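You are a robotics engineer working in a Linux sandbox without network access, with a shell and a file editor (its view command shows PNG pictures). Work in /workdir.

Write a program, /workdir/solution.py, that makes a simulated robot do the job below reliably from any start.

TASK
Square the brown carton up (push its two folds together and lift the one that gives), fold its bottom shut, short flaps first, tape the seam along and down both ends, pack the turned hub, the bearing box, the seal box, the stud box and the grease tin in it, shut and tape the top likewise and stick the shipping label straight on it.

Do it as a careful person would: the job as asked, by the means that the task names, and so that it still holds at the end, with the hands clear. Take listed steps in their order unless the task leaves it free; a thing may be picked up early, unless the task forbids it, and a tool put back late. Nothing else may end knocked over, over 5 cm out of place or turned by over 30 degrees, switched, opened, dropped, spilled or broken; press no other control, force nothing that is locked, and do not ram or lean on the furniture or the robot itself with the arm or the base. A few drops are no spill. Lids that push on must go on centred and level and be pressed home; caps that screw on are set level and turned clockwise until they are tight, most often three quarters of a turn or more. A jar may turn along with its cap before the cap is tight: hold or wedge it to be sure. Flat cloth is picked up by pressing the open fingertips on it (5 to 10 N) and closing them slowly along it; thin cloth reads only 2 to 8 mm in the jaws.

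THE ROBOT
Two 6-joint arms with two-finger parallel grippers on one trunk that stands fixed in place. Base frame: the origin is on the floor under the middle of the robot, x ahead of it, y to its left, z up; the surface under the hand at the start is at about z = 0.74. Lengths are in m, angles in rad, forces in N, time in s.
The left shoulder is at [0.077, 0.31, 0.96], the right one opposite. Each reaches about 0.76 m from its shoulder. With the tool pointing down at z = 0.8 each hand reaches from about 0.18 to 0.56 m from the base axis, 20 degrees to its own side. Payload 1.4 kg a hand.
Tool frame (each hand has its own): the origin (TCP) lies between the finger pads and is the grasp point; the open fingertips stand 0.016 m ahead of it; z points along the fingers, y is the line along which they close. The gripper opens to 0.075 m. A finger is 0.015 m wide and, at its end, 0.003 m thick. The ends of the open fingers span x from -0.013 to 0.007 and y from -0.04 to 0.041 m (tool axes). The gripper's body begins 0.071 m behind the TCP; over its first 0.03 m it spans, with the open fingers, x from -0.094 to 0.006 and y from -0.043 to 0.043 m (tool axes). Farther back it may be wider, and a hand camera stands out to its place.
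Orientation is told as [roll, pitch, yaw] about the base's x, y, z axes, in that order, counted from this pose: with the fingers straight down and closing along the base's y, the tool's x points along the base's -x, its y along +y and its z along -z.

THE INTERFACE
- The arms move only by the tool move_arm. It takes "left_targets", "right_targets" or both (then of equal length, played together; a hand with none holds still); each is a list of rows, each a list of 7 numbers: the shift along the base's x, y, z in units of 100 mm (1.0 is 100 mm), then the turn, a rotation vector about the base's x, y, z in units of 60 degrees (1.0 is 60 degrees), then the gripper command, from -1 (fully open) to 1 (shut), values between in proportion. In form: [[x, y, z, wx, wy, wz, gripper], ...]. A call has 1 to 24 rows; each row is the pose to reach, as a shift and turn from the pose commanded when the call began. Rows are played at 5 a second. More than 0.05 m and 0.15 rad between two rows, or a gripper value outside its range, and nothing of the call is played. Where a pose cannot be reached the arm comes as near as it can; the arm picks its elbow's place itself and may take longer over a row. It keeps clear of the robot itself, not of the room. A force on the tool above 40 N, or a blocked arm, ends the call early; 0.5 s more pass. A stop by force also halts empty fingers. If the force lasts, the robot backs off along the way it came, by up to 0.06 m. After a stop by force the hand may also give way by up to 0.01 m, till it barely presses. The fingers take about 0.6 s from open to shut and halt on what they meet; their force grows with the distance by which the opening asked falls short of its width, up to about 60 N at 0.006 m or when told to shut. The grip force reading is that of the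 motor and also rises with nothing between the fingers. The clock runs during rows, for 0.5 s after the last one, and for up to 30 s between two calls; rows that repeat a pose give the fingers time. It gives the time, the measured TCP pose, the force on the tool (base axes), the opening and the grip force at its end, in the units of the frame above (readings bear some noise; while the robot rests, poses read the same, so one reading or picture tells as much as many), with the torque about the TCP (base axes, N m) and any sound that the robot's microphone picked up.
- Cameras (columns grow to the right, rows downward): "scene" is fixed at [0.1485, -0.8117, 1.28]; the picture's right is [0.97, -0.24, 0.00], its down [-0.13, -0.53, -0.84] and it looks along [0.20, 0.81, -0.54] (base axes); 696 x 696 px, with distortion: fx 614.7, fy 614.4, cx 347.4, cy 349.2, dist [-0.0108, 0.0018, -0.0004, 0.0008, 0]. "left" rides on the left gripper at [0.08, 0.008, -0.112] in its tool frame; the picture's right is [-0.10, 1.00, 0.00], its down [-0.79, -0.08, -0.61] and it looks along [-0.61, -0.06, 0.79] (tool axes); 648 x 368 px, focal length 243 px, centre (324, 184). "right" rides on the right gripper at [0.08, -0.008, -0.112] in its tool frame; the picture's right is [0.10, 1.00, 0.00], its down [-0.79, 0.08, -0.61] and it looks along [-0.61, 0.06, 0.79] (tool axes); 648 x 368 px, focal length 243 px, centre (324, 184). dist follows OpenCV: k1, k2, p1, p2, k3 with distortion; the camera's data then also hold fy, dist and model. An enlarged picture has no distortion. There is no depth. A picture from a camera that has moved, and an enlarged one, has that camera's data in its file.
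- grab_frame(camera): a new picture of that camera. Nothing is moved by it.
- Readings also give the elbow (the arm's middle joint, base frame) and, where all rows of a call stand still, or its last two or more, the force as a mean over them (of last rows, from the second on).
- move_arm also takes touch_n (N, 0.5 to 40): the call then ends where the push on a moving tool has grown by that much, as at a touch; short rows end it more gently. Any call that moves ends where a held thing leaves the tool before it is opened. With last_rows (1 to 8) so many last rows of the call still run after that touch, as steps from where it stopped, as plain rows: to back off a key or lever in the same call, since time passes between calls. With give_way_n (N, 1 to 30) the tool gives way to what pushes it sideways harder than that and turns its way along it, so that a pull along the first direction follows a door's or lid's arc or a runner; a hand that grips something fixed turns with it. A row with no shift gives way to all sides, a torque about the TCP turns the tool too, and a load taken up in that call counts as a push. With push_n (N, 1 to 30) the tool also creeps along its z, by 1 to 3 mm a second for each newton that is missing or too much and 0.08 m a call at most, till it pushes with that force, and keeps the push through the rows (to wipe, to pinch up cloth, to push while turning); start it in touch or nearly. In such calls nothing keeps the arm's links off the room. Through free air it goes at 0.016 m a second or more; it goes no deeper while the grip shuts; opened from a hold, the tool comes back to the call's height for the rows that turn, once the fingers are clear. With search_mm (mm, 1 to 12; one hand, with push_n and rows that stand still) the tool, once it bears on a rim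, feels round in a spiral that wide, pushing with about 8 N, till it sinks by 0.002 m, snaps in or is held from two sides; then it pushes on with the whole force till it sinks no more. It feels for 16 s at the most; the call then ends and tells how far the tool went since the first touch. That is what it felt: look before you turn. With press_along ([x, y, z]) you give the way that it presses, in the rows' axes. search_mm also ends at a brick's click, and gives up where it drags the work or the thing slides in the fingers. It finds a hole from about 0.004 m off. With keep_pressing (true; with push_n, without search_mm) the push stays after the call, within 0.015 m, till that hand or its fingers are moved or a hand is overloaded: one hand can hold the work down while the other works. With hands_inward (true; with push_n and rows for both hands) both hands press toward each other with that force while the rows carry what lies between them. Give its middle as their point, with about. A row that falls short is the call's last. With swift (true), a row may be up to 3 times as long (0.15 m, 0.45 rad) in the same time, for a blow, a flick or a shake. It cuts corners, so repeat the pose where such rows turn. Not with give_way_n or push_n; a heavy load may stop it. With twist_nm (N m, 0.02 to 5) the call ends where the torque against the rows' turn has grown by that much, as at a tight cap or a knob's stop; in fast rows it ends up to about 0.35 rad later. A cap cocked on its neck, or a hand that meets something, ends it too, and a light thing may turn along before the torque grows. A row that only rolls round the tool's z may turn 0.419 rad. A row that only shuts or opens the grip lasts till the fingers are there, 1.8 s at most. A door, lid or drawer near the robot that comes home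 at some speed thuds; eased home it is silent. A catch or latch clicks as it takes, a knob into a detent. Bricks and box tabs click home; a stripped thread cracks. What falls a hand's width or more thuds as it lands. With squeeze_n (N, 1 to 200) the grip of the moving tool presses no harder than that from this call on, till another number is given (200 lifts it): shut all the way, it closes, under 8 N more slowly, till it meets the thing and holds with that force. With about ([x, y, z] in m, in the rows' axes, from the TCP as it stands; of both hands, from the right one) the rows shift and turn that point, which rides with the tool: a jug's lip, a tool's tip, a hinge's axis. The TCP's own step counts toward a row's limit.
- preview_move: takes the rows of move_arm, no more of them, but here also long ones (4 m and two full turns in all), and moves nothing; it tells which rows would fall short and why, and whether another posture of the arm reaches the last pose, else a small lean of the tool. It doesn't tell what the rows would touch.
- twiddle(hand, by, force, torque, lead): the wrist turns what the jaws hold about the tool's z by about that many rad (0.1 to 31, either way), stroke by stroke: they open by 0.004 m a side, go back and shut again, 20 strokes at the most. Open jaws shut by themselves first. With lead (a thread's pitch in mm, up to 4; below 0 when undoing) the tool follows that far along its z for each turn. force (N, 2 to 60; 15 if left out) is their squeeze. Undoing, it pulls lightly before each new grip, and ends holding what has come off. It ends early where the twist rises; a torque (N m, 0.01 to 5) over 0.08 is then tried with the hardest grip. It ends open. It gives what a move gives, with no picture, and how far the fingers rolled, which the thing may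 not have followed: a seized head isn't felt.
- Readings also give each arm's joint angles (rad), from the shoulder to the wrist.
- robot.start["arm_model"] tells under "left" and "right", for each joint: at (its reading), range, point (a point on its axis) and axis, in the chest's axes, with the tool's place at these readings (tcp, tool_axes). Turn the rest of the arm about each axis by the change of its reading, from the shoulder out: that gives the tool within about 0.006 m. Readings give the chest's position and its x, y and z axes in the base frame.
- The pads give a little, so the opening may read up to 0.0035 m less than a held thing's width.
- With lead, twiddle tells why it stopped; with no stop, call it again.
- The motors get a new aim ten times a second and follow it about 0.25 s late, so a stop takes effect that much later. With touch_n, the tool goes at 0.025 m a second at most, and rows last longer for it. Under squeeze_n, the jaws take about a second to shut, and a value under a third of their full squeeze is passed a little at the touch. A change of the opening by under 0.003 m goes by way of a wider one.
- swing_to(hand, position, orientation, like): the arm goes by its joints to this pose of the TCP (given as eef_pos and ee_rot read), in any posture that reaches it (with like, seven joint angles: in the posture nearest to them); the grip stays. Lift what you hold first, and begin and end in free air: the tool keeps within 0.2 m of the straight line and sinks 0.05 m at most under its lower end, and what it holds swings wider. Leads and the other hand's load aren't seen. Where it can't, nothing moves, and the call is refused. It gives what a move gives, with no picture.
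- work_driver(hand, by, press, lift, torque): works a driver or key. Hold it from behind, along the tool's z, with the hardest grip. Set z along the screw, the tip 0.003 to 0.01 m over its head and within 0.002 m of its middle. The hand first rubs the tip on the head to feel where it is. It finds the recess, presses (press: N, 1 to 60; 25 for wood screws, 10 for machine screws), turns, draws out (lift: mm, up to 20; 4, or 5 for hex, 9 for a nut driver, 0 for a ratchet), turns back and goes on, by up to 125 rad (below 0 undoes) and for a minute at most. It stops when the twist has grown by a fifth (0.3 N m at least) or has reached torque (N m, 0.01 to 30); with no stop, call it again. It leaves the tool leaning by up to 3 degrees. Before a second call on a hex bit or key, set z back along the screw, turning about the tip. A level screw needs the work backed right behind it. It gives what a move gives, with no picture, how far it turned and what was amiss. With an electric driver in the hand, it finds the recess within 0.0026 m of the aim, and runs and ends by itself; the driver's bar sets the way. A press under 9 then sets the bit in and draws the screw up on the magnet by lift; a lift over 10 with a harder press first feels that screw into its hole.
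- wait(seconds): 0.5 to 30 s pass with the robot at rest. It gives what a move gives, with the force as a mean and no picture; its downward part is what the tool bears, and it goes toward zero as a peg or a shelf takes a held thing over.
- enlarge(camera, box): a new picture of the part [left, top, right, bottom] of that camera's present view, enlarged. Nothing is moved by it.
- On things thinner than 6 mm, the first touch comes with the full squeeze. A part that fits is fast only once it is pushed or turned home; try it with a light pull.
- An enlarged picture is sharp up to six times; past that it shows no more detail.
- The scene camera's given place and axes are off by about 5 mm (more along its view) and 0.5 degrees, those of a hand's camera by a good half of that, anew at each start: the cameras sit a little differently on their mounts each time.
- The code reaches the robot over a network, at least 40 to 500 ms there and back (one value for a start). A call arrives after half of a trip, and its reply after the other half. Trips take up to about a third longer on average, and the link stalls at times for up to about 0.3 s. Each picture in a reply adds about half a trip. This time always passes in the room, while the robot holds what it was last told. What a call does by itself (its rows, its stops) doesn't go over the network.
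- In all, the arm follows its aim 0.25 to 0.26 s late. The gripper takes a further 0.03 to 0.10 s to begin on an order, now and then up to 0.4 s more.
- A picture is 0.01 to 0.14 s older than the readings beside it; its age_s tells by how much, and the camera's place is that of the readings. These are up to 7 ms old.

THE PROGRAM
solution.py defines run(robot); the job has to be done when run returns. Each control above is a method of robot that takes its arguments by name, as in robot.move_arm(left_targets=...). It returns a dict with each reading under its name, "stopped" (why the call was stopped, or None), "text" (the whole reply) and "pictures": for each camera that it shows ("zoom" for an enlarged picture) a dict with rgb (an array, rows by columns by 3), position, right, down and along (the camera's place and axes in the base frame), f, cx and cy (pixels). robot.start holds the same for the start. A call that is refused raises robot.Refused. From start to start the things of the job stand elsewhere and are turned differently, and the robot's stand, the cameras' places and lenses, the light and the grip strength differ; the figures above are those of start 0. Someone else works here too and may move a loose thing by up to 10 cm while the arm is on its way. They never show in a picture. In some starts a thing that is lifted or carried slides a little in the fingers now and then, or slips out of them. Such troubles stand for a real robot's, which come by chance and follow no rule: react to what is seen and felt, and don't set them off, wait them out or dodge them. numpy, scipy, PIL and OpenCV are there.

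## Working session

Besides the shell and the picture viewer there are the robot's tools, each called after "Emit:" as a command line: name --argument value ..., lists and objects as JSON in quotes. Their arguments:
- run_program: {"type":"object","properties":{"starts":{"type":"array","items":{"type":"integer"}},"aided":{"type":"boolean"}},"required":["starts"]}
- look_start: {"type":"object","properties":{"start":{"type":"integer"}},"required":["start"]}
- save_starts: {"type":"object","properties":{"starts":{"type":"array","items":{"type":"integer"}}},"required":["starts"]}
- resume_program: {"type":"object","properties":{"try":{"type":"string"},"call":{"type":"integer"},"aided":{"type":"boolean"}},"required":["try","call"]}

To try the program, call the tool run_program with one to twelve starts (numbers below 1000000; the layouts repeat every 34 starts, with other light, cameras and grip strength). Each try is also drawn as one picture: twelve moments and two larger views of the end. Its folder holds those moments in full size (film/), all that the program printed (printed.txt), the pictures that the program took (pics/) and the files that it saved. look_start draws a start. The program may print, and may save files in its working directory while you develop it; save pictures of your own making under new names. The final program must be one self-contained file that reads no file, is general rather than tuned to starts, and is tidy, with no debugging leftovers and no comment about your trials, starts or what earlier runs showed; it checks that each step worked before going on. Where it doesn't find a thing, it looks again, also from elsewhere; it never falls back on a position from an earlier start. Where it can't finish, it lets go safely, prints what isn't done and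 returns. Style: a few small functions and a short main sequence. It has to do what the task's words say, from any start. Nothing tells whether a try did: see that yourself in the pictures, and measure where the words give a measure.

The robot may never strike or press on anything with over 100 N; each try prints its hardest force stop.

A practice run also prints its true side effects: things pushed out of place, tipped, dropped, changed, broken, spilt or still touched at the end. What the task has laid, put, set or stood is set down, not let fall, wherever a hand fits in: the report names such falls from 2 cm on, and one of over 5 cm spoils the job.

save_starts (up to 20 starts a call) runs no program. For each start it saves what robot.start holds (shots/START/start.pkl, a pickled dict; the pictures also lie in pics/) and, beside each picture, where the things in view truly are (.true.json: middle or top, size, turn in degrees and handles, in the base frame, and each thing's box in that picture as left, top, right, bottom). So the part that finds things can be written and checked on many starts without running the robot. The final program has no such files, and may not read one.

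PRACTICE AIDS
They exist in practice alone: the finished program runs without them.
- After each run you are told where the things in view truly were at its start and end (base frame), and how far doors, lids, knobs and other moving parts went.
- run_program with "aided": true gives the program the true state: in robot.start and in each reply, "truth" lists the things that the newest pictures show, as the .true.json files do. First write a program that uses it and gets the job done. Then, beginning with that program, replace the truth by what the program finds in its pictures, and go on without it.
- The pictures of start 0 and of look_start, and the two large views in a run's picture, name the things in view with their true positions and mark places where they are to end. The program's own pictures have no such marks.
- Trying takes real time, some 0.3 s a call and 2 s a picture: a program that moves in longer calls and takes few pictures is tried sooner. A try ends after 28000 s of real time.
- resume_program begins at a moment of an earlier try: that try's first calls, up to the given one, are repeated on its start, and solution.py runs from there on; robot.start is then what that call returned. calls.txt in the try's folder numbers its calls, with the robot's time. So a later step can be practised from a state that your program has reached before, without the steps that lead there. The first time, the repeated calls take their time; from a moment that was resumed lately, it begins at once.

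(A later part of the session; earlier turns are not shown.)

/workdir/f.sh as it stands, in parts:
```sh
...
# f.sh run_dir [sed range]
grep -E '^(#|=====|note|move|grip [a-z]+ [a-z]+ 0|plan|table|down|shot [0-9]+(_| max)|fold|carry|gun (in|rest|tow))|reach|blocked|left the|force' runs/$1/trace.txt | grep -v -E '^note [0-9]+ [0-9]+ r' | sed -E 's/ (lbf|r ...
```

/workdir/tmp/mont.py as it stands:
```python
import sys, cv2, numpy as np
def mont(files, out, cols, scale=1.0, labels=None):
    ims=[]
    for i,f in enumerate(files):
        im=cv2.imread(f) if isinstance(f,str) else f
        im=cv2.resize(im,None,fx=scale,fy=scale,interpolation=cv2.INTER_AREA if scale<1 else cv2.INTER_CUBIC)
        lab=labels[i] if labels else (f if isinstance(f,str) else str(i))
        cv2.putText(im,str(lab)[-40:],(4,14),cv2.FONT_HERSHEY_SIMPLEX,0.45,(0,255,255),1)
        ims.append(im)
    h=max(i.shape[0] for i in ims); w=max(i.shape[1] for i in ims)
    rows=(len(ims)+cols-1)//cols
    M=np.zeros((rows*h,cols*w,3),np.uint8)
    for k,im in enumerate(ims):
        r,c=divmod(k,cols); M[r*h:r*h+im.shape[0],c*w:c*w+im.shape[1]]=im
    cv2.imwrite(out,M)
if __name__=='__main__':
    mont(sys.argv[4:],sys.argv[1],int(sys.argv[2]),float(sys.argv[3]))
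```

```bash
cd /workdir; awk '/===== long2/{f=1} f' runs/074_start312/trace.txt | grep -v -E '^(carton q|note [0-9]+ [0-9]+ r)' | grep -E '^(#|=====|note|gun|shot|fold|tape)|stopped' | cut -c1-170 | head -70; cat dev/tape.py
```

```text
===== long2 t=1341.40 cpu 110 06:17:22
## 996 0.453,-0.178,-80 w92 [-1 86 -2 85] err 9,-5,0 bbf=90 fbf=90 lbf=90 ltf=85 lw=87 rbf=90 rtf=86
shot 100 down bbf=90 fbf=90 lbf=90 ltf=85 lw=87 rbf=90 rtf=86
## 100 0.440,-0.226,-51 w92 [ 0 48 -2 69] err 11,-12,-0 bbf=90 fbf=90 lbf=90 ltf=85 lw=87 rbf=90 rtf=86
fold [((45, 55, 0), 0.06), ((45, 55, -20), 0.06)]
## 101 0.444,-0.225,-51 w89 [ 0 90 58 90] err 12,-9,-0 bbf=90 fbf=90 lbf=90 ltf=85 lw=87 rtf=86
shot 103 folded bbf=90 btf=90 ftf=90 ltf=90 lw=88 rtf=90
## 103 0.441,-0.229,-49 w89 [42 90 51 90] err 11,-8,0 bbf=90 btf=52 ftf=53 ltf=88 lw=88 rtf=88
===== tape2 t=1411.80 cpu 117 06:19:01
# red tape 0.415,-0.699,19 err -4,-9,-1
gun in hand 0.419 T1.4
## 105 0.442,-0.226,-49 w90 [43 90 52 89] err 10,-6,0 bbf=90 btf=52 ftf=53 ltf=88 lw=88 rbf=90 rtf=88
## 106 0.439,-0.226,-49 w91 [80 90 81 90] err 8,-8,0 bbf=90 btf=90 ftf=90 ltf=90 lw=88 rbf=90 rtf=90
gun in hand 0.429 T1.8
gun at q0 [0 0 0] [0 0 0] err
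gun [113.   0. -56.] [ 5. -1. -4.] rip
gun [113.   0. -39.] [ 5. -1. -5.] snap, rip
gun [113.   1. -13.] [ 9.  1. -4.] rip
gun [105.   0.   6.] [ 3.  2. -4.] 
gun [81.  0. 16.] [-1.  1. -5.] 
gun [90. -4.  6.] [ 2.  1. -1.] rip
gun [83. -4.  6.] [3. 1. 4.] 
gun [61.  1.  5.] [ 2. -0.  3.] rip
gun [31.  1.  6.] [3. 1. 3.] rip
gun [-1.  0.  6.] [ 2. -0.  2.] rip
shot 107 half bbf=90 btf=90 ftf=90 ltf=90 lw=88 rtf=90
gun [-29.  -3.   6.] [1. 1. 4.] rip, rip
gun [-50.  -6.   6.] [ 1. -1.  2.] rip
gun [-72.  -5.   6.] [ 1. -1.  2.] rip
gun [-91.  -2.   5.] [ 1. -0.  4.] rip
gun [-101.   -4.    5.] [ 1. -0.  1.] rip
gun [-97.  -3.  18.] [ 1.  1. -5.] 
gun [-128.   -5.   14.] [ 2. -1. -4.] 
shot 108 steady bbf=90 btf=90 ftf=90 ltf=90 lw=88 rtf=90
gun [-130.   -4.   -2.] [-0.  1. -3.] 
gun [-126.   -7.  -19.] [ 0. -1. -3.] 
gun [-120.   -7.  -18.] [-6.  1. -6.] rip
gun [-120.   -6.  -16.] [-5.  0. -5.] 
gun [-119.   -7.  -15.] [-6.  1. -5.] 
gun [-118.   -7.  -16.] [-9.  2. -3.] 
gun [-118.   -8.  -28.] [-6. -2. -2.] rip
gun [-119.   -8.  -39.] [-7.  0. -2.] 
gun [-118.   -5.  -48.] [-8.  1. -4.] rip
shot 110 finish bbf=90 btf=90 ftf=90 ltf=90 lw=88 rtf=90
gun [-119.   -0.  -56.] [-6. -1. -3.] snap, rip
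gun [-123.    2.  -55.] [-5. -3. -4.] snap
gun [-145.   -7.  -57.] [-0.  1. -6.] 
gun [-177.   -1.  -26.] [-1.  1. -5.] 
gun [-178.   -1.   33.] [-0. -1. -6.] 
## 111 0.441,-0.228,-50 w89 [73 90 88 90] err 13,-8,-1 bbf=90 btf=90 ftf=90 ltf=90 lw=88 rtf=90
gun in hand 0.423 T1.7
# red tape 0.416,-0.699,20 err -2,-8,1
## 112 0.439,-0.226,-49 w91 [73 90 86 90] err 9,-8,-0 bbf=90 btf=90 ftf=90 ltf=90 lw=88 rtf=90
shot 1131_right
note tape [21 22 22 22 22 22 21 22 22 17]
note tape [ 0  0 18]
note tape [22 21 20]
# red tape 0.415,-0.700,19 err -3,-9,-0
gun in hand 0.403 T0.3
## 115 0.440,-0.228,-49 w89 [73 90 86 90] err 11,-8,-0 bbf=90 btf=90 ftf=90 ltf=90 lw=88 rtf=90
## 115 0.444,-0.225,-51 w91 [73 90 88 90] err 10,-8,-0 bbf=90 btf=90 ftf=90 ltf=90 lw=88 rtf=90
gun in hand 0.413 T1.1
gun at q0 [0 0 0] [0 0 0] err
gun [113.  -0. -57.] [ 7. -1. -4.] rip
gun [113.  -0. -39.] [ 7.  1. -5.] snap, rip
gun [112.   0. -14.] [ 5.  0. -6.] rip
gun [107.   2.   6.] [-1. -1. -5.] 
gun [82. -1. 17.] [-2. -1. -6.] 
gun [86. -4.  8.] [ 1.  0. -1.] rip
gun [82. -3.  7.] [0. 0. 3.] rip


GUN_BALLS = np.array([(0.037 + 0.03 * c, 0.0085 + 0.03 * s, 0, 0.03) for s, c in map(sincos, range(0, 360, 45))]
                     + [(0.1415, -0.0505, z, 0.014) for z in (-0.014, 0.014)] + [(0.115, -0.025, 0, 0.027)]
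                     + [(u, -0.017, 0, 0.018) for u in (-0.138, -0.11, -0.08, -0.05)])
ROLLER, GUN_MASS = vec(0.1415, -0.0505, 0), vec(0.03, 0, 0)
Grasp = namedtuple('Grasp', 'at R')
REVERSED = Grasp(vec(-0.057, -0.017, 0), facing(0, 15, 180))
LIFTED = Grasp(REVERSED.at - (0.008, 0, 0.007), REVERSED.R)
TOWING = [Grasp(vec(u, -0.017, 0), turn(X, -tilt) @ facing(way, lean)) for u, way, lean, tilt in (
    (-0.07, 0, 30, 0), (-0.09, 0, 35, 0), (-0.11, 0, 40, 0), (-0.12, 0, 44, 8), (-0.12, 0, 44, 16), (-0.12, 0, 44, 24),
    (-0.09, 0, 10, 0), (-0.09, 0, 10, 20), (-0.09, 0, 30, -20), (-0.08, 180, 0, 0), (-0.08, 180, 25, 0), (-0.08, 180, 20, 20), (-0.08, 180, 20, -20))]
ROLLER_WAY = ((0.165, -0.055, 90), (0.1, 0.016, 90), (0, 0.012, 85), (-0.075, 0.012, 40), (-0.13, 0.012, 25), (-0.12, -0.036, 25), (-0.175, -0.02, 70))


def grasp_aim(gun, grasp, up=0.0):
    return Aim(gun(*grasp.at[:2], GUN_HEIGHT + up), gun.R @ grasp.R, OPEN)


def gun_balls(gun):
    return np.c_[gun(0, 0, GUN_HEIGHT) + GUN_BALLS[:, :3] @ gun.R.T, GUN_BALLS[:, 3]]


def hold_gun(rig, grasp):
    """From now on the right arm's aims place the roller."""
    rig.grasp, local = grasp, lambda p: (p - grasp.at) @ grasp.R
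    rig.right.work_with(local(ROLLER), (4.2, local(GUN_MASS)), np.c_[local(GUN_BALLS[:, :3]), GUN_BALLS[:, 3]])


def drooping(degrees):
    """The grasp after the gun has slid down in the fingers and turned by so much."""
    faced = turn(Y, -degrees)
    return Grasp(REVERSED.at + faced @ Z * np.interp(degrees, (8, 17), (-0.003, 0.018)), faced @ REVERSED.R)


def gun_droop(rig):
    """Roughly by how many degrees the gun has slid down in the fingers: the roll's red core then looks smaller from the hand."""
    R = rig.right
    held, R.held = R.held, R.held[:0]
    view, R.held = rig.eyes.hand(R), held
    outlines = cv2.findContours(np.uint8(view.open * view.share('red') > 0.5), cv2.RETR_EXTERNAL, cv2.CHAIN_APPROX_SIMPLE)[0]
    wide, high = max((cv2.boundingRect(outline)[2:] for outline in outlines), default=(1, 1))
    radius = min(wide ** 2 / (8 * high) + high / 2, 0.75 * wide) / view.K[0, 0]
    log('gun in hand %.3f' % radius, true_pitch(R.R @ REVERSED.R.T))  # DEV
    return np.interp(radius, (0.18, 0.31, 0.38), (58, 17, 0))


def check_droop(rig):
    if gun_droop(rig) > 8:
        raise Upset('the tape gun has slid in the hand')


def grip_gun(rig, grasp):
    """Close the right hand on the lying gun's handle."""
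    R, before = rig.right, rig.gun
    R.work_with(np.zeros(3))
    rig.arrive({R: grasp_aim(before, grasp, 0.08)}, 'tape gun', lambda: see_gun(rig, before).off(before) > 0.025)
    rig.gun_home = rig.gun_home or rig.gun
    for up in (0.03, 0.0):
        rig.follow({R: [grasp_aim(rig.gun, grasp, up)]}, speed=0.1)
        rig.settle(R, within=0.002)
    rig.go(R, grip=SHUT, hold=3)
    if not 0.012 < R.width < 0.03:
        raise Upset('the tape gun is not in the hand')


def release_gun(rig, spot):
    R = rig.right
    rig.go(R, grip=OPEN, hold=2)
    rig.shift(R, 0.08 * Z)
    R.work_with(FINGERTIP)
    see_gun(rig, spot)


def take_gun(rig):
    grip_gun(rig, REVERSED)
    hold_gun(rig, LIFTED)
    rig.blocks = {name: block for name, block in rig.blocks.items() if name not in ('roll', 'handle')}
    rig.shift(rig.right, 0.07 * Z, speed=0.1)
    check_droop(rig)


def lay_gun(rig, spot):
    """Set the gun down flat and let go; if it droops, the table turns it level."""
    R, droop = rig.right, gun_droop(rig)
    lying = lambda up: grasp_aim(spot, REVERSED, up)._replace(grip=SHUT)
    hold_gun(rig, drooping(droop))
    R.work_with(np.zeros(3), R.load, R.held)
    rig.travel({R: lying(0.05 + 0.2 * sincos(droop)[0])})
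    rig.follow({R: [lying(0.025)]}, speed=0.08)
    rig.steer(R, X, Y)
    rig.follow({R: [lying(0.0)]}, speed=0.05)
    R.work_with(np.zeros(3))
    rig.grasp = None
    rig.go(R, speed=0.05, spin=0.2)
    release_gun(rig, spot)


def tow_way(rig, goal):
    """The grasp that slides the gun to a goal, or else to a stop from which another grasp does; that spot, and the ease."""
    near = rig.others(('roll', 'handle'))

    def hold(start, end):
        aims = lambda grasp: (grasp_aim(start.toward(end, share), grasp, up) for up in (0, 0.08) for share in (0, 1, 0.5))
        return rig.easiest(rig.right, TOWING, aims, near, 0.1)

    def eases(stop):
        yield 10 * gap(gun_balls(stop), rig.others(('table', 'roll', 'handle'))) - 0.1
        yield from (hold(*leg)[1] for leg in ((rig.gun, stop), (stop, goal)))
    stop = goal
    if hold(rig.gun, goal)[1] < 0:
        stops = [Spot((rig.low[0] + x, y), rig.gun.toward(goal, share).heading)
                 for y in np.arange(-0.7, -0.45, 0.04) for x in (0.1, 0.14, 0.07) for share in (0.5, 0.7, 0.3, 0.85)]
        stop = best_of([goal] + stops, eases, 0.05)[0]
    return stop, *hold(rig.gun, stop)


def tow_gun(rig, goal):
    """Slide the lying gun along the table by its handle."""
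    R = rig.right
    R.work_with(np.zeros(3))
    goal, grasp, ease = tow_way(rig, goal)
    log('gun tow', grasp.at[0], ease, goal.at, goal.heading)  # DEV
    if ease < -0.2:
        raise Stuck('the tape gun is out of reach')
    grip_gun(rig, grasp)
    rig.follow({R: [grasp_aim(rig.gun.toward(goal, share), grasp)._replace(grip=SHUT) for share in (0.25, 0.5, 0.75, 1)]}, speed=0.08, spin=0.3)
    rig.steer(R, X, Y)
    rig.go(R, hold=1)
    release_gun(rig, goal)


def gun_rest(rig):
    """A place far to the right where the gun can be taken both ways."""
    R, near = rig.right, rig.others(('table', 'carton', 'roll', 'handle'))

    def eases(spot):
        yield 10 * (spot(-0.1)[0] - rig.low[0]) + 0.1
        yield 10 * gap(gun_balls(spot), near + [rig.carton.hull()])
        yield from (rig.ease(R, grasp_aim(spot, grasp, up), near) for grasp in (REVERSED, TOWING[0]) for up in (0, 0.08))
    R.work_with(np.zeros(3))
    rests = [Spot((x, y), way) for y in np.arange(-0.72, -0.5, 0.02) for way in range(20, 80, 10) for x in rig.low[0] + vec(0.1, 0.07, 0.13)]
    rest, ease = best_of(rests, eases, 0.12)
    log('gun rest', rest.at, rest.heading, ease)  # DEV
    R.work_with(FINGERTIP)
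    return rest


def move_gun(rig, spot):
    until(rig, 'move the tape gun', lambda: not rig.grasp and rig.gun.off(spot) < 0.025, lambda: (lay_gun if rig.grasp else tow_gun)(rig, spot), 8)


def roller_aim(rig, carton, u, z, dip, push=np.zeros(3)):
    """The aim for the roller at u along the seam and z over the top, the gun's head dipped by so many degrees; a low handle twists the wrist."""
    twist, aside = turn(Z, np.interp(dip, (40, 80), (-1.5, 0))), np.interp(dip, (25, 85), (-0.007, 0.001))
    return Aim(carton.spot(u, aside, carton.rim + 0.002 + z), carton.spot.R @ twist @ turn(Y, dip) @ turn(X, 90) @ rig.grasp.R, SHUT, push)


def astride_aim(carton, up, width, press=0.0, back=0.0):
    """The aim for the left hand with a finger on each long flap."""
    return Aim(carton.spot(-0.075 - back, 0, carton.rim + 0.002 + up), facing(carton.spot.heading, 40), jaws(width), -press * Z)


def steadying_aim(carton, up=0.0, press=0.0, against=0.0):
    """The aim for the left hand on the far long flap, out of the gun's way."""
    return Aim(carton.spot(-0.035, 0.018, carton.rim + 0.002 + up), facing(carton.spot.heading - 60, 60, 45), SHUT, -press * Z - against * carton.spot.a)


def hold_flaps(rig):
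    """Press both long flaps flat with the left hand, while the gun waits at the right end."""
    L, R = rig.arms
    carton = arrive(rig, {L: astride_aim(rig.carton, 0.085, 0.075), R: roller_aim(rig, rig.carton, LONG / 2 + 0.06, -0.035, 90)})
    rig.settle(L)
    for step in (((0.045, 0.075), (0.03, 0.075, 5), (0.022, 0.066, 9)), ((0.012, 0.052, 13),), ((0.002, 0.03, 16),) * 2):
        rig.follow({L: [astride_aim(carton, *pose) for pose in step]}, speed=0.06)
    carton = see_carton(rig, carton.bent(LONGS, 89), carton)
    if min(carton.flaps[LONGS]) < 55 or L.at[2] > L.aim.at[2] + 0.009:
        raise Upset('the long flaps do not go down')


def run_tape(rig, aside):
    """Run the roller up one end, along the seam and down the other end, and cut the tape there."""
    L, R = rig.arms
    carton, box, end = rig.carton, rig.carton.spot, (LONG + BOARD) / 2 + 0.012
    a, height, track = box.a, carton.rim + 0.002, carton._replace(spot=box.moved(0, aside))

    def roll(poses, push, *free):
        for pose in poses:
            rig.follow({R: [roller_aim(rig, track, *pose, push)]}, speed=0.05, spin=0.4)
            rig.steer(R, box.n, *free)
            log('gun', ((R.at - box(0, 0, height)) @ box.R * 1000).round(), (R.force @ box.R).round(), rig.reply.get('heard', ''))  # DEV

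    rig.follow({R: [roller_aim(rig, track, end + away, -0.055, 90) for away in (0.018, 0.01)]}, speed=0.06)
    check_droop(rig)
    log('gun at q0 [0 0 0] [0 0 0] err')  # DEV
    rig.settle(R, within=0.003)
    roll([(end, z, 90) for z in (-0.055, -0.035, -0.012)], -6 * a, Z)
    roll([(end, 0.004, 90), (end - 0.012, 0.016, 90)], -1.5 * a)
    rig.follow({L: [astride_aim(carton, 0.002, 0.03, 13)]})
    roll([(end - 0.02, 0.012, 90)], -4 * Z, a)
    roll([(u, 0.012, 85) for u in (0.08, 0.055, 0.03, 0.0)], -8 * Z, a)
    shot(rig, 'half', box(0, 0, height), .35)  # DEV
    rig.follow({L: [astride_aim(carton, 0.005, 0.03), astride_aim(carton, 0.035, 0.03, 0, 0.01), Aim(box(-0.1, 0.09, height + 0.05), steadying_aim(carton).R),
                    Aim(box(-0.03, 0.12, height + 0.05), grip=SHUT)]}, speed=0.12)
    roll([(-0.025, 0.012, 70), (-0.05, 0.012, 55), (-0.075, 0.012, 40)], -8 * Z, a)
    roll([(-0.09, 0.012, 32), (-0.1, 0.012, 32)], -8 * Z, a)
    roll([(-0.1, 0.014, 28), (-end - 0.01, 0.012, 25)], 0 * a, a, Z)
    rig.follow({L: [steadying_aim(carton, 0.025)]}, speed=0.12)
    rig.settle(L, within=0.003)
    rig.follow({L: [steadying_aim(carton, 0, 15)]}, speed=0.05)
    shot(rig, 'steady', box(0, 0, height), .35)  # DEV
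    roll([(-end - 0.01, -0.004, 25), (-end - 0.006, -0.019, 25)], 0 * a, a, Z)
    roll([(-end, -0.019, 25), (-end, -0.015, 25)], 3 * a, Z)
    rig.follow({L: [steadying_aim(carton, 0, 15, 3)]}, speed=0.05)
    roll([(-end, -0.016, 25)], 5 * a, Z)
    roll([(-end, z, 25) for z in (-0.02, -0.029, -0.038)] + [(-end, -0.048, 33)], 7 * a, Z)
    shot(rig, 'finish', box(-end, 0, height), .25)  # DEV
    roll([(-end, -0.056, 48), (-end - 0.004, -0.056, 58)], 4 * a, Z)
    rig.follow({L: [steadying_aim(carton, 0, 15)], R: [roller_aim(rig, track, -end - 0.01, -0.056, 62)]}, speed=0.05)
    roll([(-end - 0.03, -0.05, 65), (-end - 0.06, -0.02, 70), (-end - 0.06, 0.04, 70)], 0 * a)
    rig.follow({L: [steadying_aim(carton, 0.004), steadying_aim(carton, 0.05)]}, speed=0.1)
    see_carton(rig, carton.bent(LONGS, 90), carton.bent(LONGS, 50))


def is_taped(rig):
    """Whether the tape is seen along the seam and down both ends."""
    (L, R), box, top = rig.arms, rig.carton.spot, rig.carton.rim + 0.002
    rig.travel({L: Aim(box(-0.15, 0.07, top + 0.09), facing(box.heading - 20, 30), SHUT),
                R: Aim(box(0.17, -0.065, top + 0.11), facing(box.heading + 115, 20), SHUT)})
    shut = see_carton(rig, *(rig.carton.bent(LONGS, angle) for angle in (90, 50))).bent(LONGS, 90)
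    views = [rig.eyes.close_up(box(0, 0, top), 0.35), rig.eyes.hand(L), rig.eyes.hand(R)]
    views += [aligned(view, shut.solids()) for view in views]
    log('shot', last_pic())  # DEV
    box = shut.spot
    stretches = [([box(u, 0, top) for u in np.linspace(-0.09, 0.09, 10)], Z)]
    stretches += [([box(end * (LONG + BOARD) / 2, 0, top - z) for z in (0.016, 0.026, 0.036)], end * box.a) for end in (1, -1)]
    taped = min([taped_share(views, np.array(points), normal, box.n) for points, normal in stretches]) > 0.85
    if taped:
        note_carton(rig, shut)
    return taped


def tape(rig):
    def step():
        park(rig, rig.left)
        move_gun(rig, rig.gun_rest)
        fold_longs(rig)
        bring(rig, rig.taping)
        park(rig, rig.left)
        take_gun(rig)
        hold_flaps(rig)
        passes.append((0, 0, -0.01, 0.01)[len(passes) % 4])
        run_tape(rig, passes[-1])
        park(rig, rig.left)
        move_gun(rig, rig.gun_rest)
    passes = []
    until(rig, 'tape the seam', lambda: passes and not rig.grasp and is_taped(rig), step, 7)
```

```bash
cd /workdir; awk '/===== long2/{f=1} f' runs/074_start312/trace.txt | grep -v -E '^(carton q|note [0-9]+ [0-9]+ r|gun \[)' | grep -E '^(#|=====|note|gun|shot|fold|tape)|stopped' | sed -E 's/ (lbf|rbf|fbf|bbf)=(89|9[0-3])//g'| cut -c1-170 | tail -n +27; cat runs/074_start312/printed.txt | tail -5 | cut -c1-300; awk '/===== stand/{f=1} /===== short/{f=0} f' runs/074_start312/trace.txt | cut -c1-130 | head -70
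```

```text
# red tape 0.415,-0.700,19 err -3,-9,-0
gun in hand 0.403 T0.3
## 115 0.440,-0.228,-49 w89 [73 90 86 90] err 11,-8,-0 btf=90 ftf=90 ltf=90 lw=88 rtf=90
## 115 0.444,-0.225,-51 w91 [73 90 88 90] err 10,-8,-0 btf=90 ftf=90 ltf=90 lw=88 rtf=90
gun in hand 0.413 T1.1
gun at q0 [0 0 0] [0 0 0] err
shot 117 half btf=90 ftf=90 ltf=90 lw=88 rtf=90
R t1627 at 426,-205,844 e 16,-18,-3 d 8,8,-1 F -1,0,0 w21.5 c77/13 stopped in row 4 (left hand): the arm was blocked; the commanded pose is now the measured one
note tape the seam stopped in row 4 (left hand): the arm was blocked; the commanded pose is now the measured one
## 118 0.446,-0.225,-52 w87 [73 90 77 90] err 13,-6,-1 btf=90 ftf=90 ltf=90 lw=88 rtf=90
gun in hand 0.412 T0.6
# red tape 0.418,-0.697,21 err -1,-7,1
# red tape 0.417,-0.697,21 err -2,-7,1
gun in hand 0.417 T0.1
## 121 0.444,-0.227,-51 w86 [73 90 77 90] err 12,-9,0 btf=90 ftf=90 ltf=90 lw=88 rtf=90
## 122 0.452,-0.226,-54 w91 [73 90 78 90] err 12,-7,-0 btf=90 ftf=90 ltf=90 lw=88 rtf=90
gun in hand 0.429 T0.8
gun at q0 [0 0 0] [0 0 0] err
shot 123 half btf=90 ftf=90 ltf=90 lw=88 rtf=90
L t1724 at 440,-174,856 e 0,0,0 d 0,0,0 F 3,-2,0 w0.2 c13/7 stopped (left hand): the arm was blocked; the commanded pose is now the measured one the left forearm leant on
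note tape the seam the left forearm leant on something, up to 7 N
## 125 0.452,-0.226,-53 w91 [73 90 76 90] err 11,-6,0 btf=90 ftf=90 ltf=90 lw=88 rtf=90
gun in hand 0.422 T0.9
# red tape 0.418,-0.703,22 err -3,-7,1
# red tape 0.417,-0.704,21 err -4,-8,0
gun in hand 0.403 T0.2
## 128 0.450,-0.227,-53 w90 [73 90 75 90] err 10,-9,0 btf=90 ftf=90 ltf=90 lw=88 rtf=90
## 129 0.455,-0.227,-55 w91 [73 90 82 90] err 11,-7,-1 btf=90 ftf=90 ltf=90 lw=88 rtf=90
gun in hand 0.424 T1.0
gun at q0 [0 0 0] [0 0 0] err
shot 130 half btf=90 ftf=90 ltf=90 lw=88 rtf=90
note tape the seam left hand out of reach, approached as far as the arm can
## 132 0.455,-0.227,-55 w91 [73 90 74 90] err 12,-7,-1 btf=90 ftf=90 ltf=90 lw=88 rtf=90
gun in hand 0.413 T1.8
# red tape 0.419,-0.702,21 err -2,-8,0
# red tape 0.420,-0.701,21 err -1,-7,0
gun in hand 0.429 T-0.5
## 135 0.454,-0.228,-54 w90 [73 90 74 90] err 10,-8,0 btf=90 ftf=90 ltf=90 lw=88 rtf=90
## 136 0.459,-0.227,-56 w91 [84 90 74 90] err 11,-7,0 btf=90 ftf=90 ltf=90 lw=88 rtf=90
gun in hand 0.435 T0.9
gun at q0 [0 0 0] [0 0 0] err
shot 137 half btf=90 ftf=90 ltf=90 lw=88 rtf=90
note tape the seam left hand out of reach, approached as far as the arm can
## 139 0.458,-0.227,-56 w91 [73 90 74 90] err 9,-7,0 btf=90 ftf=90 ltf=90 lw=88 rtf=90
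gun in hand 0.437 T1.0
# red tape 0.416,-0.703,22 err -1,-7,1
## 141 0.455,-0.227,-56 w90 [83 90 82 90] err 8,-9,0 btf=90 ftf=90 ltf=90 lw=88 rtf=90
note move the carton the right hand is held up
## 141 0.458,-0.228,-55 w91 [ 1  0  1 -2] err 9,-8,1 btf=90 ftf=90 ltf=90 lw=88 rtf=90
## 142 0.458,-0.228,-56 w92 [73 90 81 90] err 10,-7,-0 btf=90 ftf=90 ltf=90 lw=88 rtf=90
shot 143 down btf=90 ftf=90 ltf=90 lw=88 rtf=90
## 143 0.442,-0.227,-51 w90 [79 90 80 90] err 9,-10,1 btf=90 ftf=90 ltf=90 lw=88 rtf=90
# red tape 0.416,-0.702,22 err -1,-6,1
gun in hand 0.409 T0.2
## 145 0.443,-0.225,-51 w91 [75 90 80 90] err 9,-8,1 btf=90 ftf=90 ltf=90 lw=88 rtf=90
## 146 0.449,-0.224,-54 w91 [73 90 79 90] err 11,-7,-0 btf=90 ftf=90 ltf=90 lw=88 rtf=90
gun in hand 0.417 T0.6
gun at q0 [0 0 0] [0 0 0] err
shot 148 half btf=90 ftf=90 ltf=90 lw=88 rtf=90
note tape the seam left hand out of reach, approached as far as the arm can
## 149 0.450,-0.224,-54 w91 [73 90 80 90] err 11,-7,0 btf=90 ftf=90 ltf=90 lw=88 rtf=90
gun in hand 0.419 T1.1
# red tape 0.419,-0.702,22 err -2,-6,1
# red tape 0.418,-0.703,21 err -3,-7,0
gun in hand 0.404 T0.3
## 152 0.449,-0.225,-53 w90 [73 90 80 90] err 10,-8,1 btf=90 ftf=90 ltf=90 lw=88 rtf=90
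## 153 0.456,-0.223,-56 w91 [73 90 83 90] err 10,-7,-0 btf=90 ftf=90 ltf=90 lw=88 rtf=90
gun in hand 0.410 T1.2
gun at q0 [0 0 0] [0 0 0] err
shot 154 half btf=90 ftf=90 ltf=90 lw=88 rtf=90
note tape the seam left hand out of reach, approached as far as the arm can
## 156 0.456,-0.223,-56 w91 [76 90 74 90] err 9,-8,-0 btf=90 ftf=90 ltf=90 lw=88 rtf=90
note FAIL tape2 Stuck('could not tape the seam') [('until', 1303)]
gun in hand 0.155 T1.6
# red tape 0.397,-0.715,19 err -24,-20,-1
FAIL tape2 Stuck('could not tape the seam')
===== stand t=344.80 cpu 37 05:56:39
carry [(-68.4723155560412, 60, 45), (51.527684443958805, 70, -45)] 0.02 bow 0.04
L t351 at 512,-165,930 e -1,0,1 d 0,0,0 F -3,2,0 w0.0 c23/6 
L t354 at 602,-205,845 e 13,-9,43 d -3,-6,0 F 2,-1,2 w0.0 c32/1 
R t356 at 437,-439,831 e -1,-1,3 d 0,-1,0 F 0,-1,0 w0.0 c13/0 
carton q 0.70
## 278 0.511,-0.318,-122 w82 [-1 -2 -3 -2] err 11,4,0 lw=78
L t358 at 577,-207,803 e -1,3,-1 d 0,0,0 F -4,4,1 w0.0 c25/7 
R t358 at 442,-426,824 e -3,0,-4 d 0,0,0 F 0,-1,-2 w0.0 c13/1 
L t359 at 574,-206,789 e -4,4,-15 d 1,1,0 F -4,3,0 w0.0 c38/8 
R t359 at 443,-425,828 e -1,0,0 d 1,0,0 F 0,0,0 w0.0 c13/2 
L t360 at 563,-199,764 e -15,11,-40 d 2,5,-1 F 4,-2,0 w0.0 c75/13 stopped in row 1 (left hand): the force on the tool passed its l
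L t361 at 557,-193,747 e 0,0,0 d 0,0,0 F 5,-5,-1 w0.0 c38/9 
R t362 at 443,-425,827 e 0,0,0 d 0,0,0 F 0,0,0 w0.0 c11/1 
note turn the carton over stopped in row 1 (left hand): the force on the tool passed its limit at 40 N (the readings are from afte
L t364 at 556,-169,853 e 4,-3,3 d -1,-1,0 F 4,-2,-1 w0.0 c20/5 
R t366 at 420,-454,908 e 0,1,-3 d 0,0,0 F -1,3,0 w0.0 c11/1 
carton q 0.83
## 288 0.516,-0.312,-122 w85 [-2 -1 -1 -1] err 8,5,0 lw=78
carry [(-68.34190450348285, 60, 45), (66.65809549651715, 60, -45)] 0.07 bow 0.04
L t371 at 604,-196,849 e 13,-4,43 d -3,-4,0 F -6,6,6 w0.0 c32/2 
R t372 at 441,-431,831 e -1,1,4 d 0,0,0 F -2,3,0 w0.0 c11/1 
carton q 0.78
## 293 0.511,-0.318,-122 w82 [-1 -2 -2 -2] err 11,4,0 lw=78
L t374 at 578,-209,804 e 0,1,1 d 0,0,0 F 2,-2,-1 w0.0 c24/6 
R t374 at 442,-424,827 e -2,1,-1 d 0,1,0 F 1,-1,0 w0.0 c12/2 
R t374 at 443,-425,827 e -1,0,-1 d 0,0,0 F -1,0,0 w0.0 c12/2 
L t377 at 526,-231,765 e -42,-4,-39 d 2,6,-4 F -17,16,2 w0.0 c75/13 
R t377 at 462,-402,832 e 7,7,3 d 2,-2,0 F 2,-3,-1 w0.0 c17/2 
L t378 at 521,-224,748 e 101,-156,-56 d 4,7,-4 F 4,-3,-1 w0.0 c197/20 stopped in row 1 (left hand): the arm was blocked (hand on s
R t378 at 461,-402,831 e -14,-131,3 d 1,-1,0 F 0,0,0 w0.0 c155/4 stopped in row 1 (left hand): the arm was blocked (hand on someth
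L t378 at 514,-217,725 e 0,0,0 d 0,0,0 F 4,-3,-2 w0.0 c43/9 
R t379 at 461,-403,831 e 0,0,0 d 0,0,0 F 0,1,1 w0.0 c11/1 
note carry stopped in row 1 (left hand): the arm was blocked (hand on something outside); the commanded pose is now the measured o
L t382 at 517,-191,833 e 3,0,-3 d 0,0,0 F 3,-3,0 w0.0 c25/6 
R t384 at 447,-434,916 e 0,1,-3 d 0,0,0 F -2,2,-1 w0.0 c11/1 
carton q 0.65
## 305 0.495,-0.325,-113 w92 [-1 -3 -4 -3] err 9,3,-1 lw=90
carry [(-63.87368595853218, 60, 45), (56.12631404146782, 60, -45)] 0.15 bow 0.02
R t387 at 439,-454,821 e -1,-1,-3 d 0,0,0 F 1,-3,0 w0.0 c13/2 
L t389 at 547,-195,812 e -2,1,3 d 0,0,0 F -3,4,1 w0.0 c22/6 
carton q 0.71
## 310 0.495,-0.325,-113 w92 [-1 -4 -5 -3] err 9,3,-1 lw=90
L t391 at 542,-209,813 e -1,1,3 d 0,0,0 F -2,1,0 w0.0 c22/6 
R t391 at 445,-441,821 e -1,-1,-2 d 0,0,0 F 1,-2,0 w0.0 c13/1 
L t391 at 543,-210,810 e 0,0,1 d 0,0,0 F -2,2,0 w0.0 c23/5 
R t391 at 445,-441,823 e -1,-1,-1 d 0,1,0 F 1,-1,-1 w0.0 c14/2 
L t394 at 534,-230,809 e -2,-2,-1 d 0,1,0 F -2,8,0 w0.0 c56/9 
R t394 at 455,-418,824 e 1,4,1 d 1,0,0 F -2,-3,-1 w0.0 c25/3 
L t398 at 429,-66,806 e 8,2,-4 d 0,0,2 F -1,4,-2 w0.0 c49/11 
R t398 at 476,-274,822 e 1,-3,-1 d 0,0,0 F 0,-5,1 w0.0 c33/6 
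shot 316 down lw=110
L t400 at 412,-35,803 e 0,-1,-6 d 0,1,0 F 0,0,-1 w0.0 c24/7 
R t400 at 486,-304,827 e 1,2,3 d 0,-1,0 F -1,0,1 w0.0 c8/1 
carton q 0.60
## 320 0.461,-0.178,-79 w92 [-1 -4 -4 -2] err 6,2,-0 lw=90
carry [(0, 65, 45), (72.88603209230135, 60, -45)] 0.15 bow 0
R t404 at 487,-317,825 e 1,-1,2 d 0,0,0 F -4,3,1 w0.0 c10/1 
L t408 at 432,-40,811 e -2,1,2 d 0,0,0 F -1,1,2 w60.3 c27/6 
carton q 0.61
## 325 0.458,-0.182,-79 w91 [ 0 -3 -4 -1] err 6,-1,-0 lw=90
L t410 at 437,-56,812 e 1,2,3 d 0,0,0 F 0,1,-3 w60.3 c28/6 
R t410 at 479,-305,821 e -2,-1,-3 d 0,1,0 F 3,-2,0 w0.0 c11/1 
L t411 at 435,-59,808 e 0,0,-1 d 0,0,0 F 0,2,1 w60.3 c29/6 
R t411 at 481,-305,824 e 0,-1,0 d 0,0,0 F -1,1,0 w0.0 c11/1 
L t413 at 442,-76,811 e 3,2,2 d 0,0,0 F -1,7,0 w60.3 c55/10 
R t413 at 480,-289,824 e 2,-4,0 d 0,-1,-1 F 0,-6,-1 w0.0 c31/5 
L t418 at 417,-69,890 e 1,3,-7 d 1,1,1 F -2,6,0 w60.3 c36/11 
R t418 at 485,-274,901 e 2,-2,0 d 0,-1,0 F 2,-6,0 w0.0 c30/5 
L t420 at 419,-72,860 e 6,-1,-1 d 1,-1,1 F -1,4,0 w60.3 c25/10 
```

```bash
cd /workdir; d=runs/074_start312; ls $d/pics | grep -E '^(110|111|112|113).*png' | tr '\n' ' '; cat dev/look.py | sed -n '/def taped_share/,/^$/p'
```

```text
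1100_zoom.png 1108_zoom.png 1109_left.png 1110_right.png 1112_right.png 111_left.png 1121_zoom.png 1122_right.png 1126_zoom.png 1127_left.png 1128_right.png 1129_zoom.png 112_right.png 1130_left.png 1131_right.png 1135_zoom.png 1136_right.png def taped_share(views, points, normal, across):
    """The share of these points of the carton at which a strip is redder than the card to both sides of it."""
    best = np.zeros(len(points))
    for view in views:
        band = lambda offsets: points[:, None] + np.outer(offsets, across)
        red = lambda offsets: sample(view.tint[..., 0], view.project(band(offsets))).mean(axis=1)
        seen = view.sees(band((-0.04, 0, 0.04))).min(axis=1) * (unit(view.at - points[0]) @ normal > 0.15)
        best = np.maximum(best, seen * np.min([red(side * vec(0.005, 0.01)) - red(side * vec(0.04, 0.05)) for side in (1, -1)], axis=0))
    log('note tape', (100 * best).round().astype(int))  # DEV
    return np.mean(best > 0.065)
```

```bash
cd /workdir; d=runs/074_start312; python3 tmp/mont.py tmp/m.png 3 0.8 $d/pics/1129_zoom.png $d/pics/1130_left.png $d/pics/1131_right.png $d/pics/117[0-9]_zoom.png $d/pics/123[0-9]_zoom.png $d/pics/130[0-9]_zoom.png; grep -A5 -E 'shot 1(17|23|30|37) half' $d/trace.txt | cut -c1-260; grep -B12 -m1 'shot 107 half' $d/trace.txt | grep '^L' | cut -c1-150;  grep -A3 'shot 107 half' $d/trace.txt | cut -c1-150; grep -i -E 'offset|cal' $d/trace.txt | head -5; cat dev/dbg.py | head -60
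```

```text
shot 117 half bbf=90 btf=90 ftf=90 ltf=90 lw=88 rtf=90
L t1624 at 518,-131,888 e 0,-4,3 d 0,-1,0 F -4,3,0 w0.2 c11/6 
R t1626 at 423,-204,843 e -4,2,-4 d -1,2,-1 F 0,-2,2 w21.5 c29/6  heard:rip, rip
gun [-29.  -3.   8.] [ 2. -1.  2.] rip, rip
R t1627 at 426,-205,844 e 16,-18,-3 d 8,8,-1 F -1,0,0 w21.5 c77/13 stopped in row 4 (left hand): the arm was blocked; the commanded pose is now the measured one
L t1628 at 482,-109,813 e 0,0,0 d 0,0,0 F 6,-3,-3 w0.2 c31/10 
--
shot 123 half bbf=90 btf=90 ftf=90 ltf=90 lw=88 rtf=90
L t1710 at 536,-134,893 e 4,-3,8 d -1,-2,0 F -4,4,0 w0.2 c14/5 
R t1713 at 426,-212,840 e -2,1,-8 d -1,3,-1 F 2,-1,1 w21.6 c31/6  heard:rip, rip
gun [-27. -13.   4.] [2. 1. 1.] rip, rip
R t1715 at 413,-195,840 e 1,-2,-8 d -1,2,-1 F 0,-2,2 w21.6 c27/6  heard:rip
gun [-48. -14.   4.] [ 1. -1.  2.] rip
--
shot 130 half bbf=90 btf=90 ftf=90 ltf=90 lw=88 rtf=90
L t1814 at 533,-130,872 e -2,3,-13 d 0,1,1 F -4,2,0 w0.1 c21/7 
R t1816 at 443,-199,842 e -5,3,-5 d 0,3,-1 F 2,-1,3 w21.6 c17/5  heard:rip, rip
gun [-30.   7.   7.] [1. 1. 3.] rip, rip
R t1818 at 427,-186,842 e -5,-3,-5 d -1,4,-1 F 0,-1,1 w21.6 c13/3  heard:rip
gun [-50.   1.   7.] [ 1. -0.  1.] rip
--
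shot 137 half bbf=90 btf=90 ftf=90 ltf=90 lw=88 rtf=90
L t1910 at 540,-136,882 e -1,-1,-3 d 0,1,0 F 4,-2,0 w0.0 c20/7 
R t1913 at 439,-207,839 e -5,0,-8 d -1,3,-1 F 2,-2,2 w22.0 c13/4  heard:rip, rip
gun [-28.  -5.   4.] [2. 1. 2.] rip, rip
R t1915 at 425,-191,840 e -3,-4,-8 d -1,4,-1 F 0,0,2 w22.0 c11/3  heard:rip
gun [-49.  -8.   4.] [ 0. -0.  2.] rip
L t1469 at 382,-165,839 e -8,4,1 d 1,2,-1 F -2,1,15 w30.8 c74/8 
shot 107 half bbf=90 btf=90 ftf=90 ltf=90 lw=88 rtf=90
L t1480 at 510,-126,885 e 0,-2,0 d -1,0,0 F -6,2,-1 w0.1 c14/6 
R t1482 at 418,-206,841 e -4,2,-6 d -1,2,0 F 1,0,4 w21.7 c28/5  heard:rip, rip
gun [-29.  -3.   6.] [1. 1. 4.] rip, rip


# ---- development only ----
import os, time, json, pickle, glob
np.set_printoptions(precision=3, suppress=True, linewidth=200)
_log = open('trace.txt', 'a')
TRUTH, SEEN = {}, []
def log(*a):
    print(*a, file=_log, flush=True)
def _trace(self, arm, reply):
    extra = [k + ':' + str(reply[k])[:80] for k in reply if not k.startswith(('left_', 'right_', 'chest')) and k not in ('truth', 'pictures', 'text', 'time', 'stopped') and 'joints allow' not in k and 'stop' not in k]
    f = lambda v, k=1: ','.join('%d' % round(x * k) for x in v)
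    log(arm.name[0].upper(), 't%.0f' % reply['time'], 'at', f(arm.at, 1000), 'e', f(arm.at - arm.aim.at, 1000),
        'd', f(np.degrees(rotvec(arm.R @ arm.aim.R.T))), 'F', f(arm.force), 'w%.1f' % (1000 * arm.width), 'c%d/%d' % (1000 * np.linalg.norm(arm.sent[0] - arm.p), np.degrees(np.linalg.norm(rotvec(arm.sent[1] @ arm.R.T)))), reply['stopped'] or '', *extra)
Rig.trace = _trace
def last_pic():
    return os.path.basename(max(glob.glob('pics/*.png') or ['p/0_-'], key=lambda f: (int(f.split('/')[1].split('_')[0]), f)))[:-4]
def start_no():
    return int(os.getcwd().rsplit('start', 1)[1].split('_')[0])
def wrap(d, p): return (d + p / 2) % p - p / 2
class Spy:
    def __init__(self, robot): self.r, self.start, self.Refused, self.t = robot, robot.start, robot.Refused, robot.start['time']
    def __getattr__(self, name):
        def call(**k):
            r = getattr(self.r, name)(**k); self.t = r.get('time', self.t)
            if name in ('move_arm',): TRUTH.clear()
            for t in r.get('truth') or []: TRUTH[t['name'].replace('brown carton ', '')] = t
            return r
        return call
_view = Eyes.view
def _view2(self, picture, holder=None):
    with open('views.pkl', 'ab') as f:
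        pickle.dump((last_pic(), {k: v for k, v in picture.items() if k != 'rgb'}, holder and holder.name, {k: v for k, v in RIG.reply.items() if k.startswith(('left_', 'right_', 'time'))}, self.errors, [a.held for a in self.arms], getattr(RIG, 'carton', None) and (RIG.carton.spot.at, RIG.carton.spot.heading, *RIG.carton[1:]), dict(TRUTH)), f)
    return _view(self, picture, holder)
Eyes.view = _view2
def nows():
    return ' '.join('%s=%d' % (''.join(w[0] for w in k.split()), round(v['now'])) for k, v in sorted(TRUTH.items()) if 'now' in v and abs(v['now']) > 2 and k not in ('back wall', 'right wall'))
def check_carton(rig):
    c, t = rig.carton, TRUTH.get('brown carton'); e = ''
    if t:
        sn, co = sincos(c.wall)
        front = c.base(0, 0) if not c.standing else c.spot(-.075 * co, -.0735 * sn) if c.flaps[4] < 45 else c.spot(0, .0735)
        e = 'err %d,%d,%.0f' % (*((front - t['centre']) @ c.spot.R * 1000)[:2].round(), wrap(c.spot.heading - t['yaw'], 180)) + (' tilt %s' % t.get('tilt') if abs(wrap(t.get('tilt', 0), 90)) > 2 else '')
    log('##', last_pic()[:3], '%.3f,%.3f,%.0f w%.0f' % (*c.spot.at[:2], c.spot.heading, c.wall), c.flaps[:4].round().astype(int), e, nows())
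def check_spot(rig, name, s):
    t = TRUTH.get(name)
    log('#', name[:8], '%.3f,%.3f,%.0f' % (*s.at[:2], s.heading), 'err %d,%d,%.0f' % (*((s.at - t['centre']) * 1000)[:2].round(), wrap(s.heading - t['yaw'], 1 if name in ROUND else 90)) if t else '')
def true_pitch(axes):
    g = TRUTH.get('red tape gun')
    if g:
        v = (np.array(g['centre']) - g['handles'][0]) @ axes
        return 'T%.1f' % -np.degrees(np.arctan2(v[2], v[0]))
def in_box(c):
    w = [np.array(TRUTH[k]['centre']) for k in ('left wall', 'right wall') if k in TRUTH]; t = TRUTH.get('brown carton')
    mid = np.mean(w, axis=0) if len(w) == 2 else t['centre'] - .0785 * c.spot.n if t else c.spot.at
    return str(len(w)) + ' ' + ' '.join('%s %d,%d,%d t%d' % (k[:3], *((TRUTH[k]['centre'] - mid) @ c.spot.R * 1000)[:2].round(), 1000 * (TRUTH[k]['centre'][2] - TABLE), TRUTH[k]['tilt']) for k in BERTHS if k in TRUTH and np.linalg.norm(TRUTH[k]['centre'] - mid) < .12)
def shot(rig, tag, p, size=.45):
    rig.eyes.close_up(p, size); log('shot', last_pic()[:3], tag, nows())
def freeze(v):
    return ('L', *map(freeze, v)) if isinstance(v, list) else ('Spot', v.at, v.heading) if isinstance(v, Spot) else (type(v).__name__, *map(freeze, v)) if isinstance(v, tuple) and hasattr(v, '_fields') else {k: freeze(x) for k, x in v.items()} if isinstance(v, dict) else ('T', *map(freeze, v)) if isinstance(v, tuple) else ('v', v)
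```

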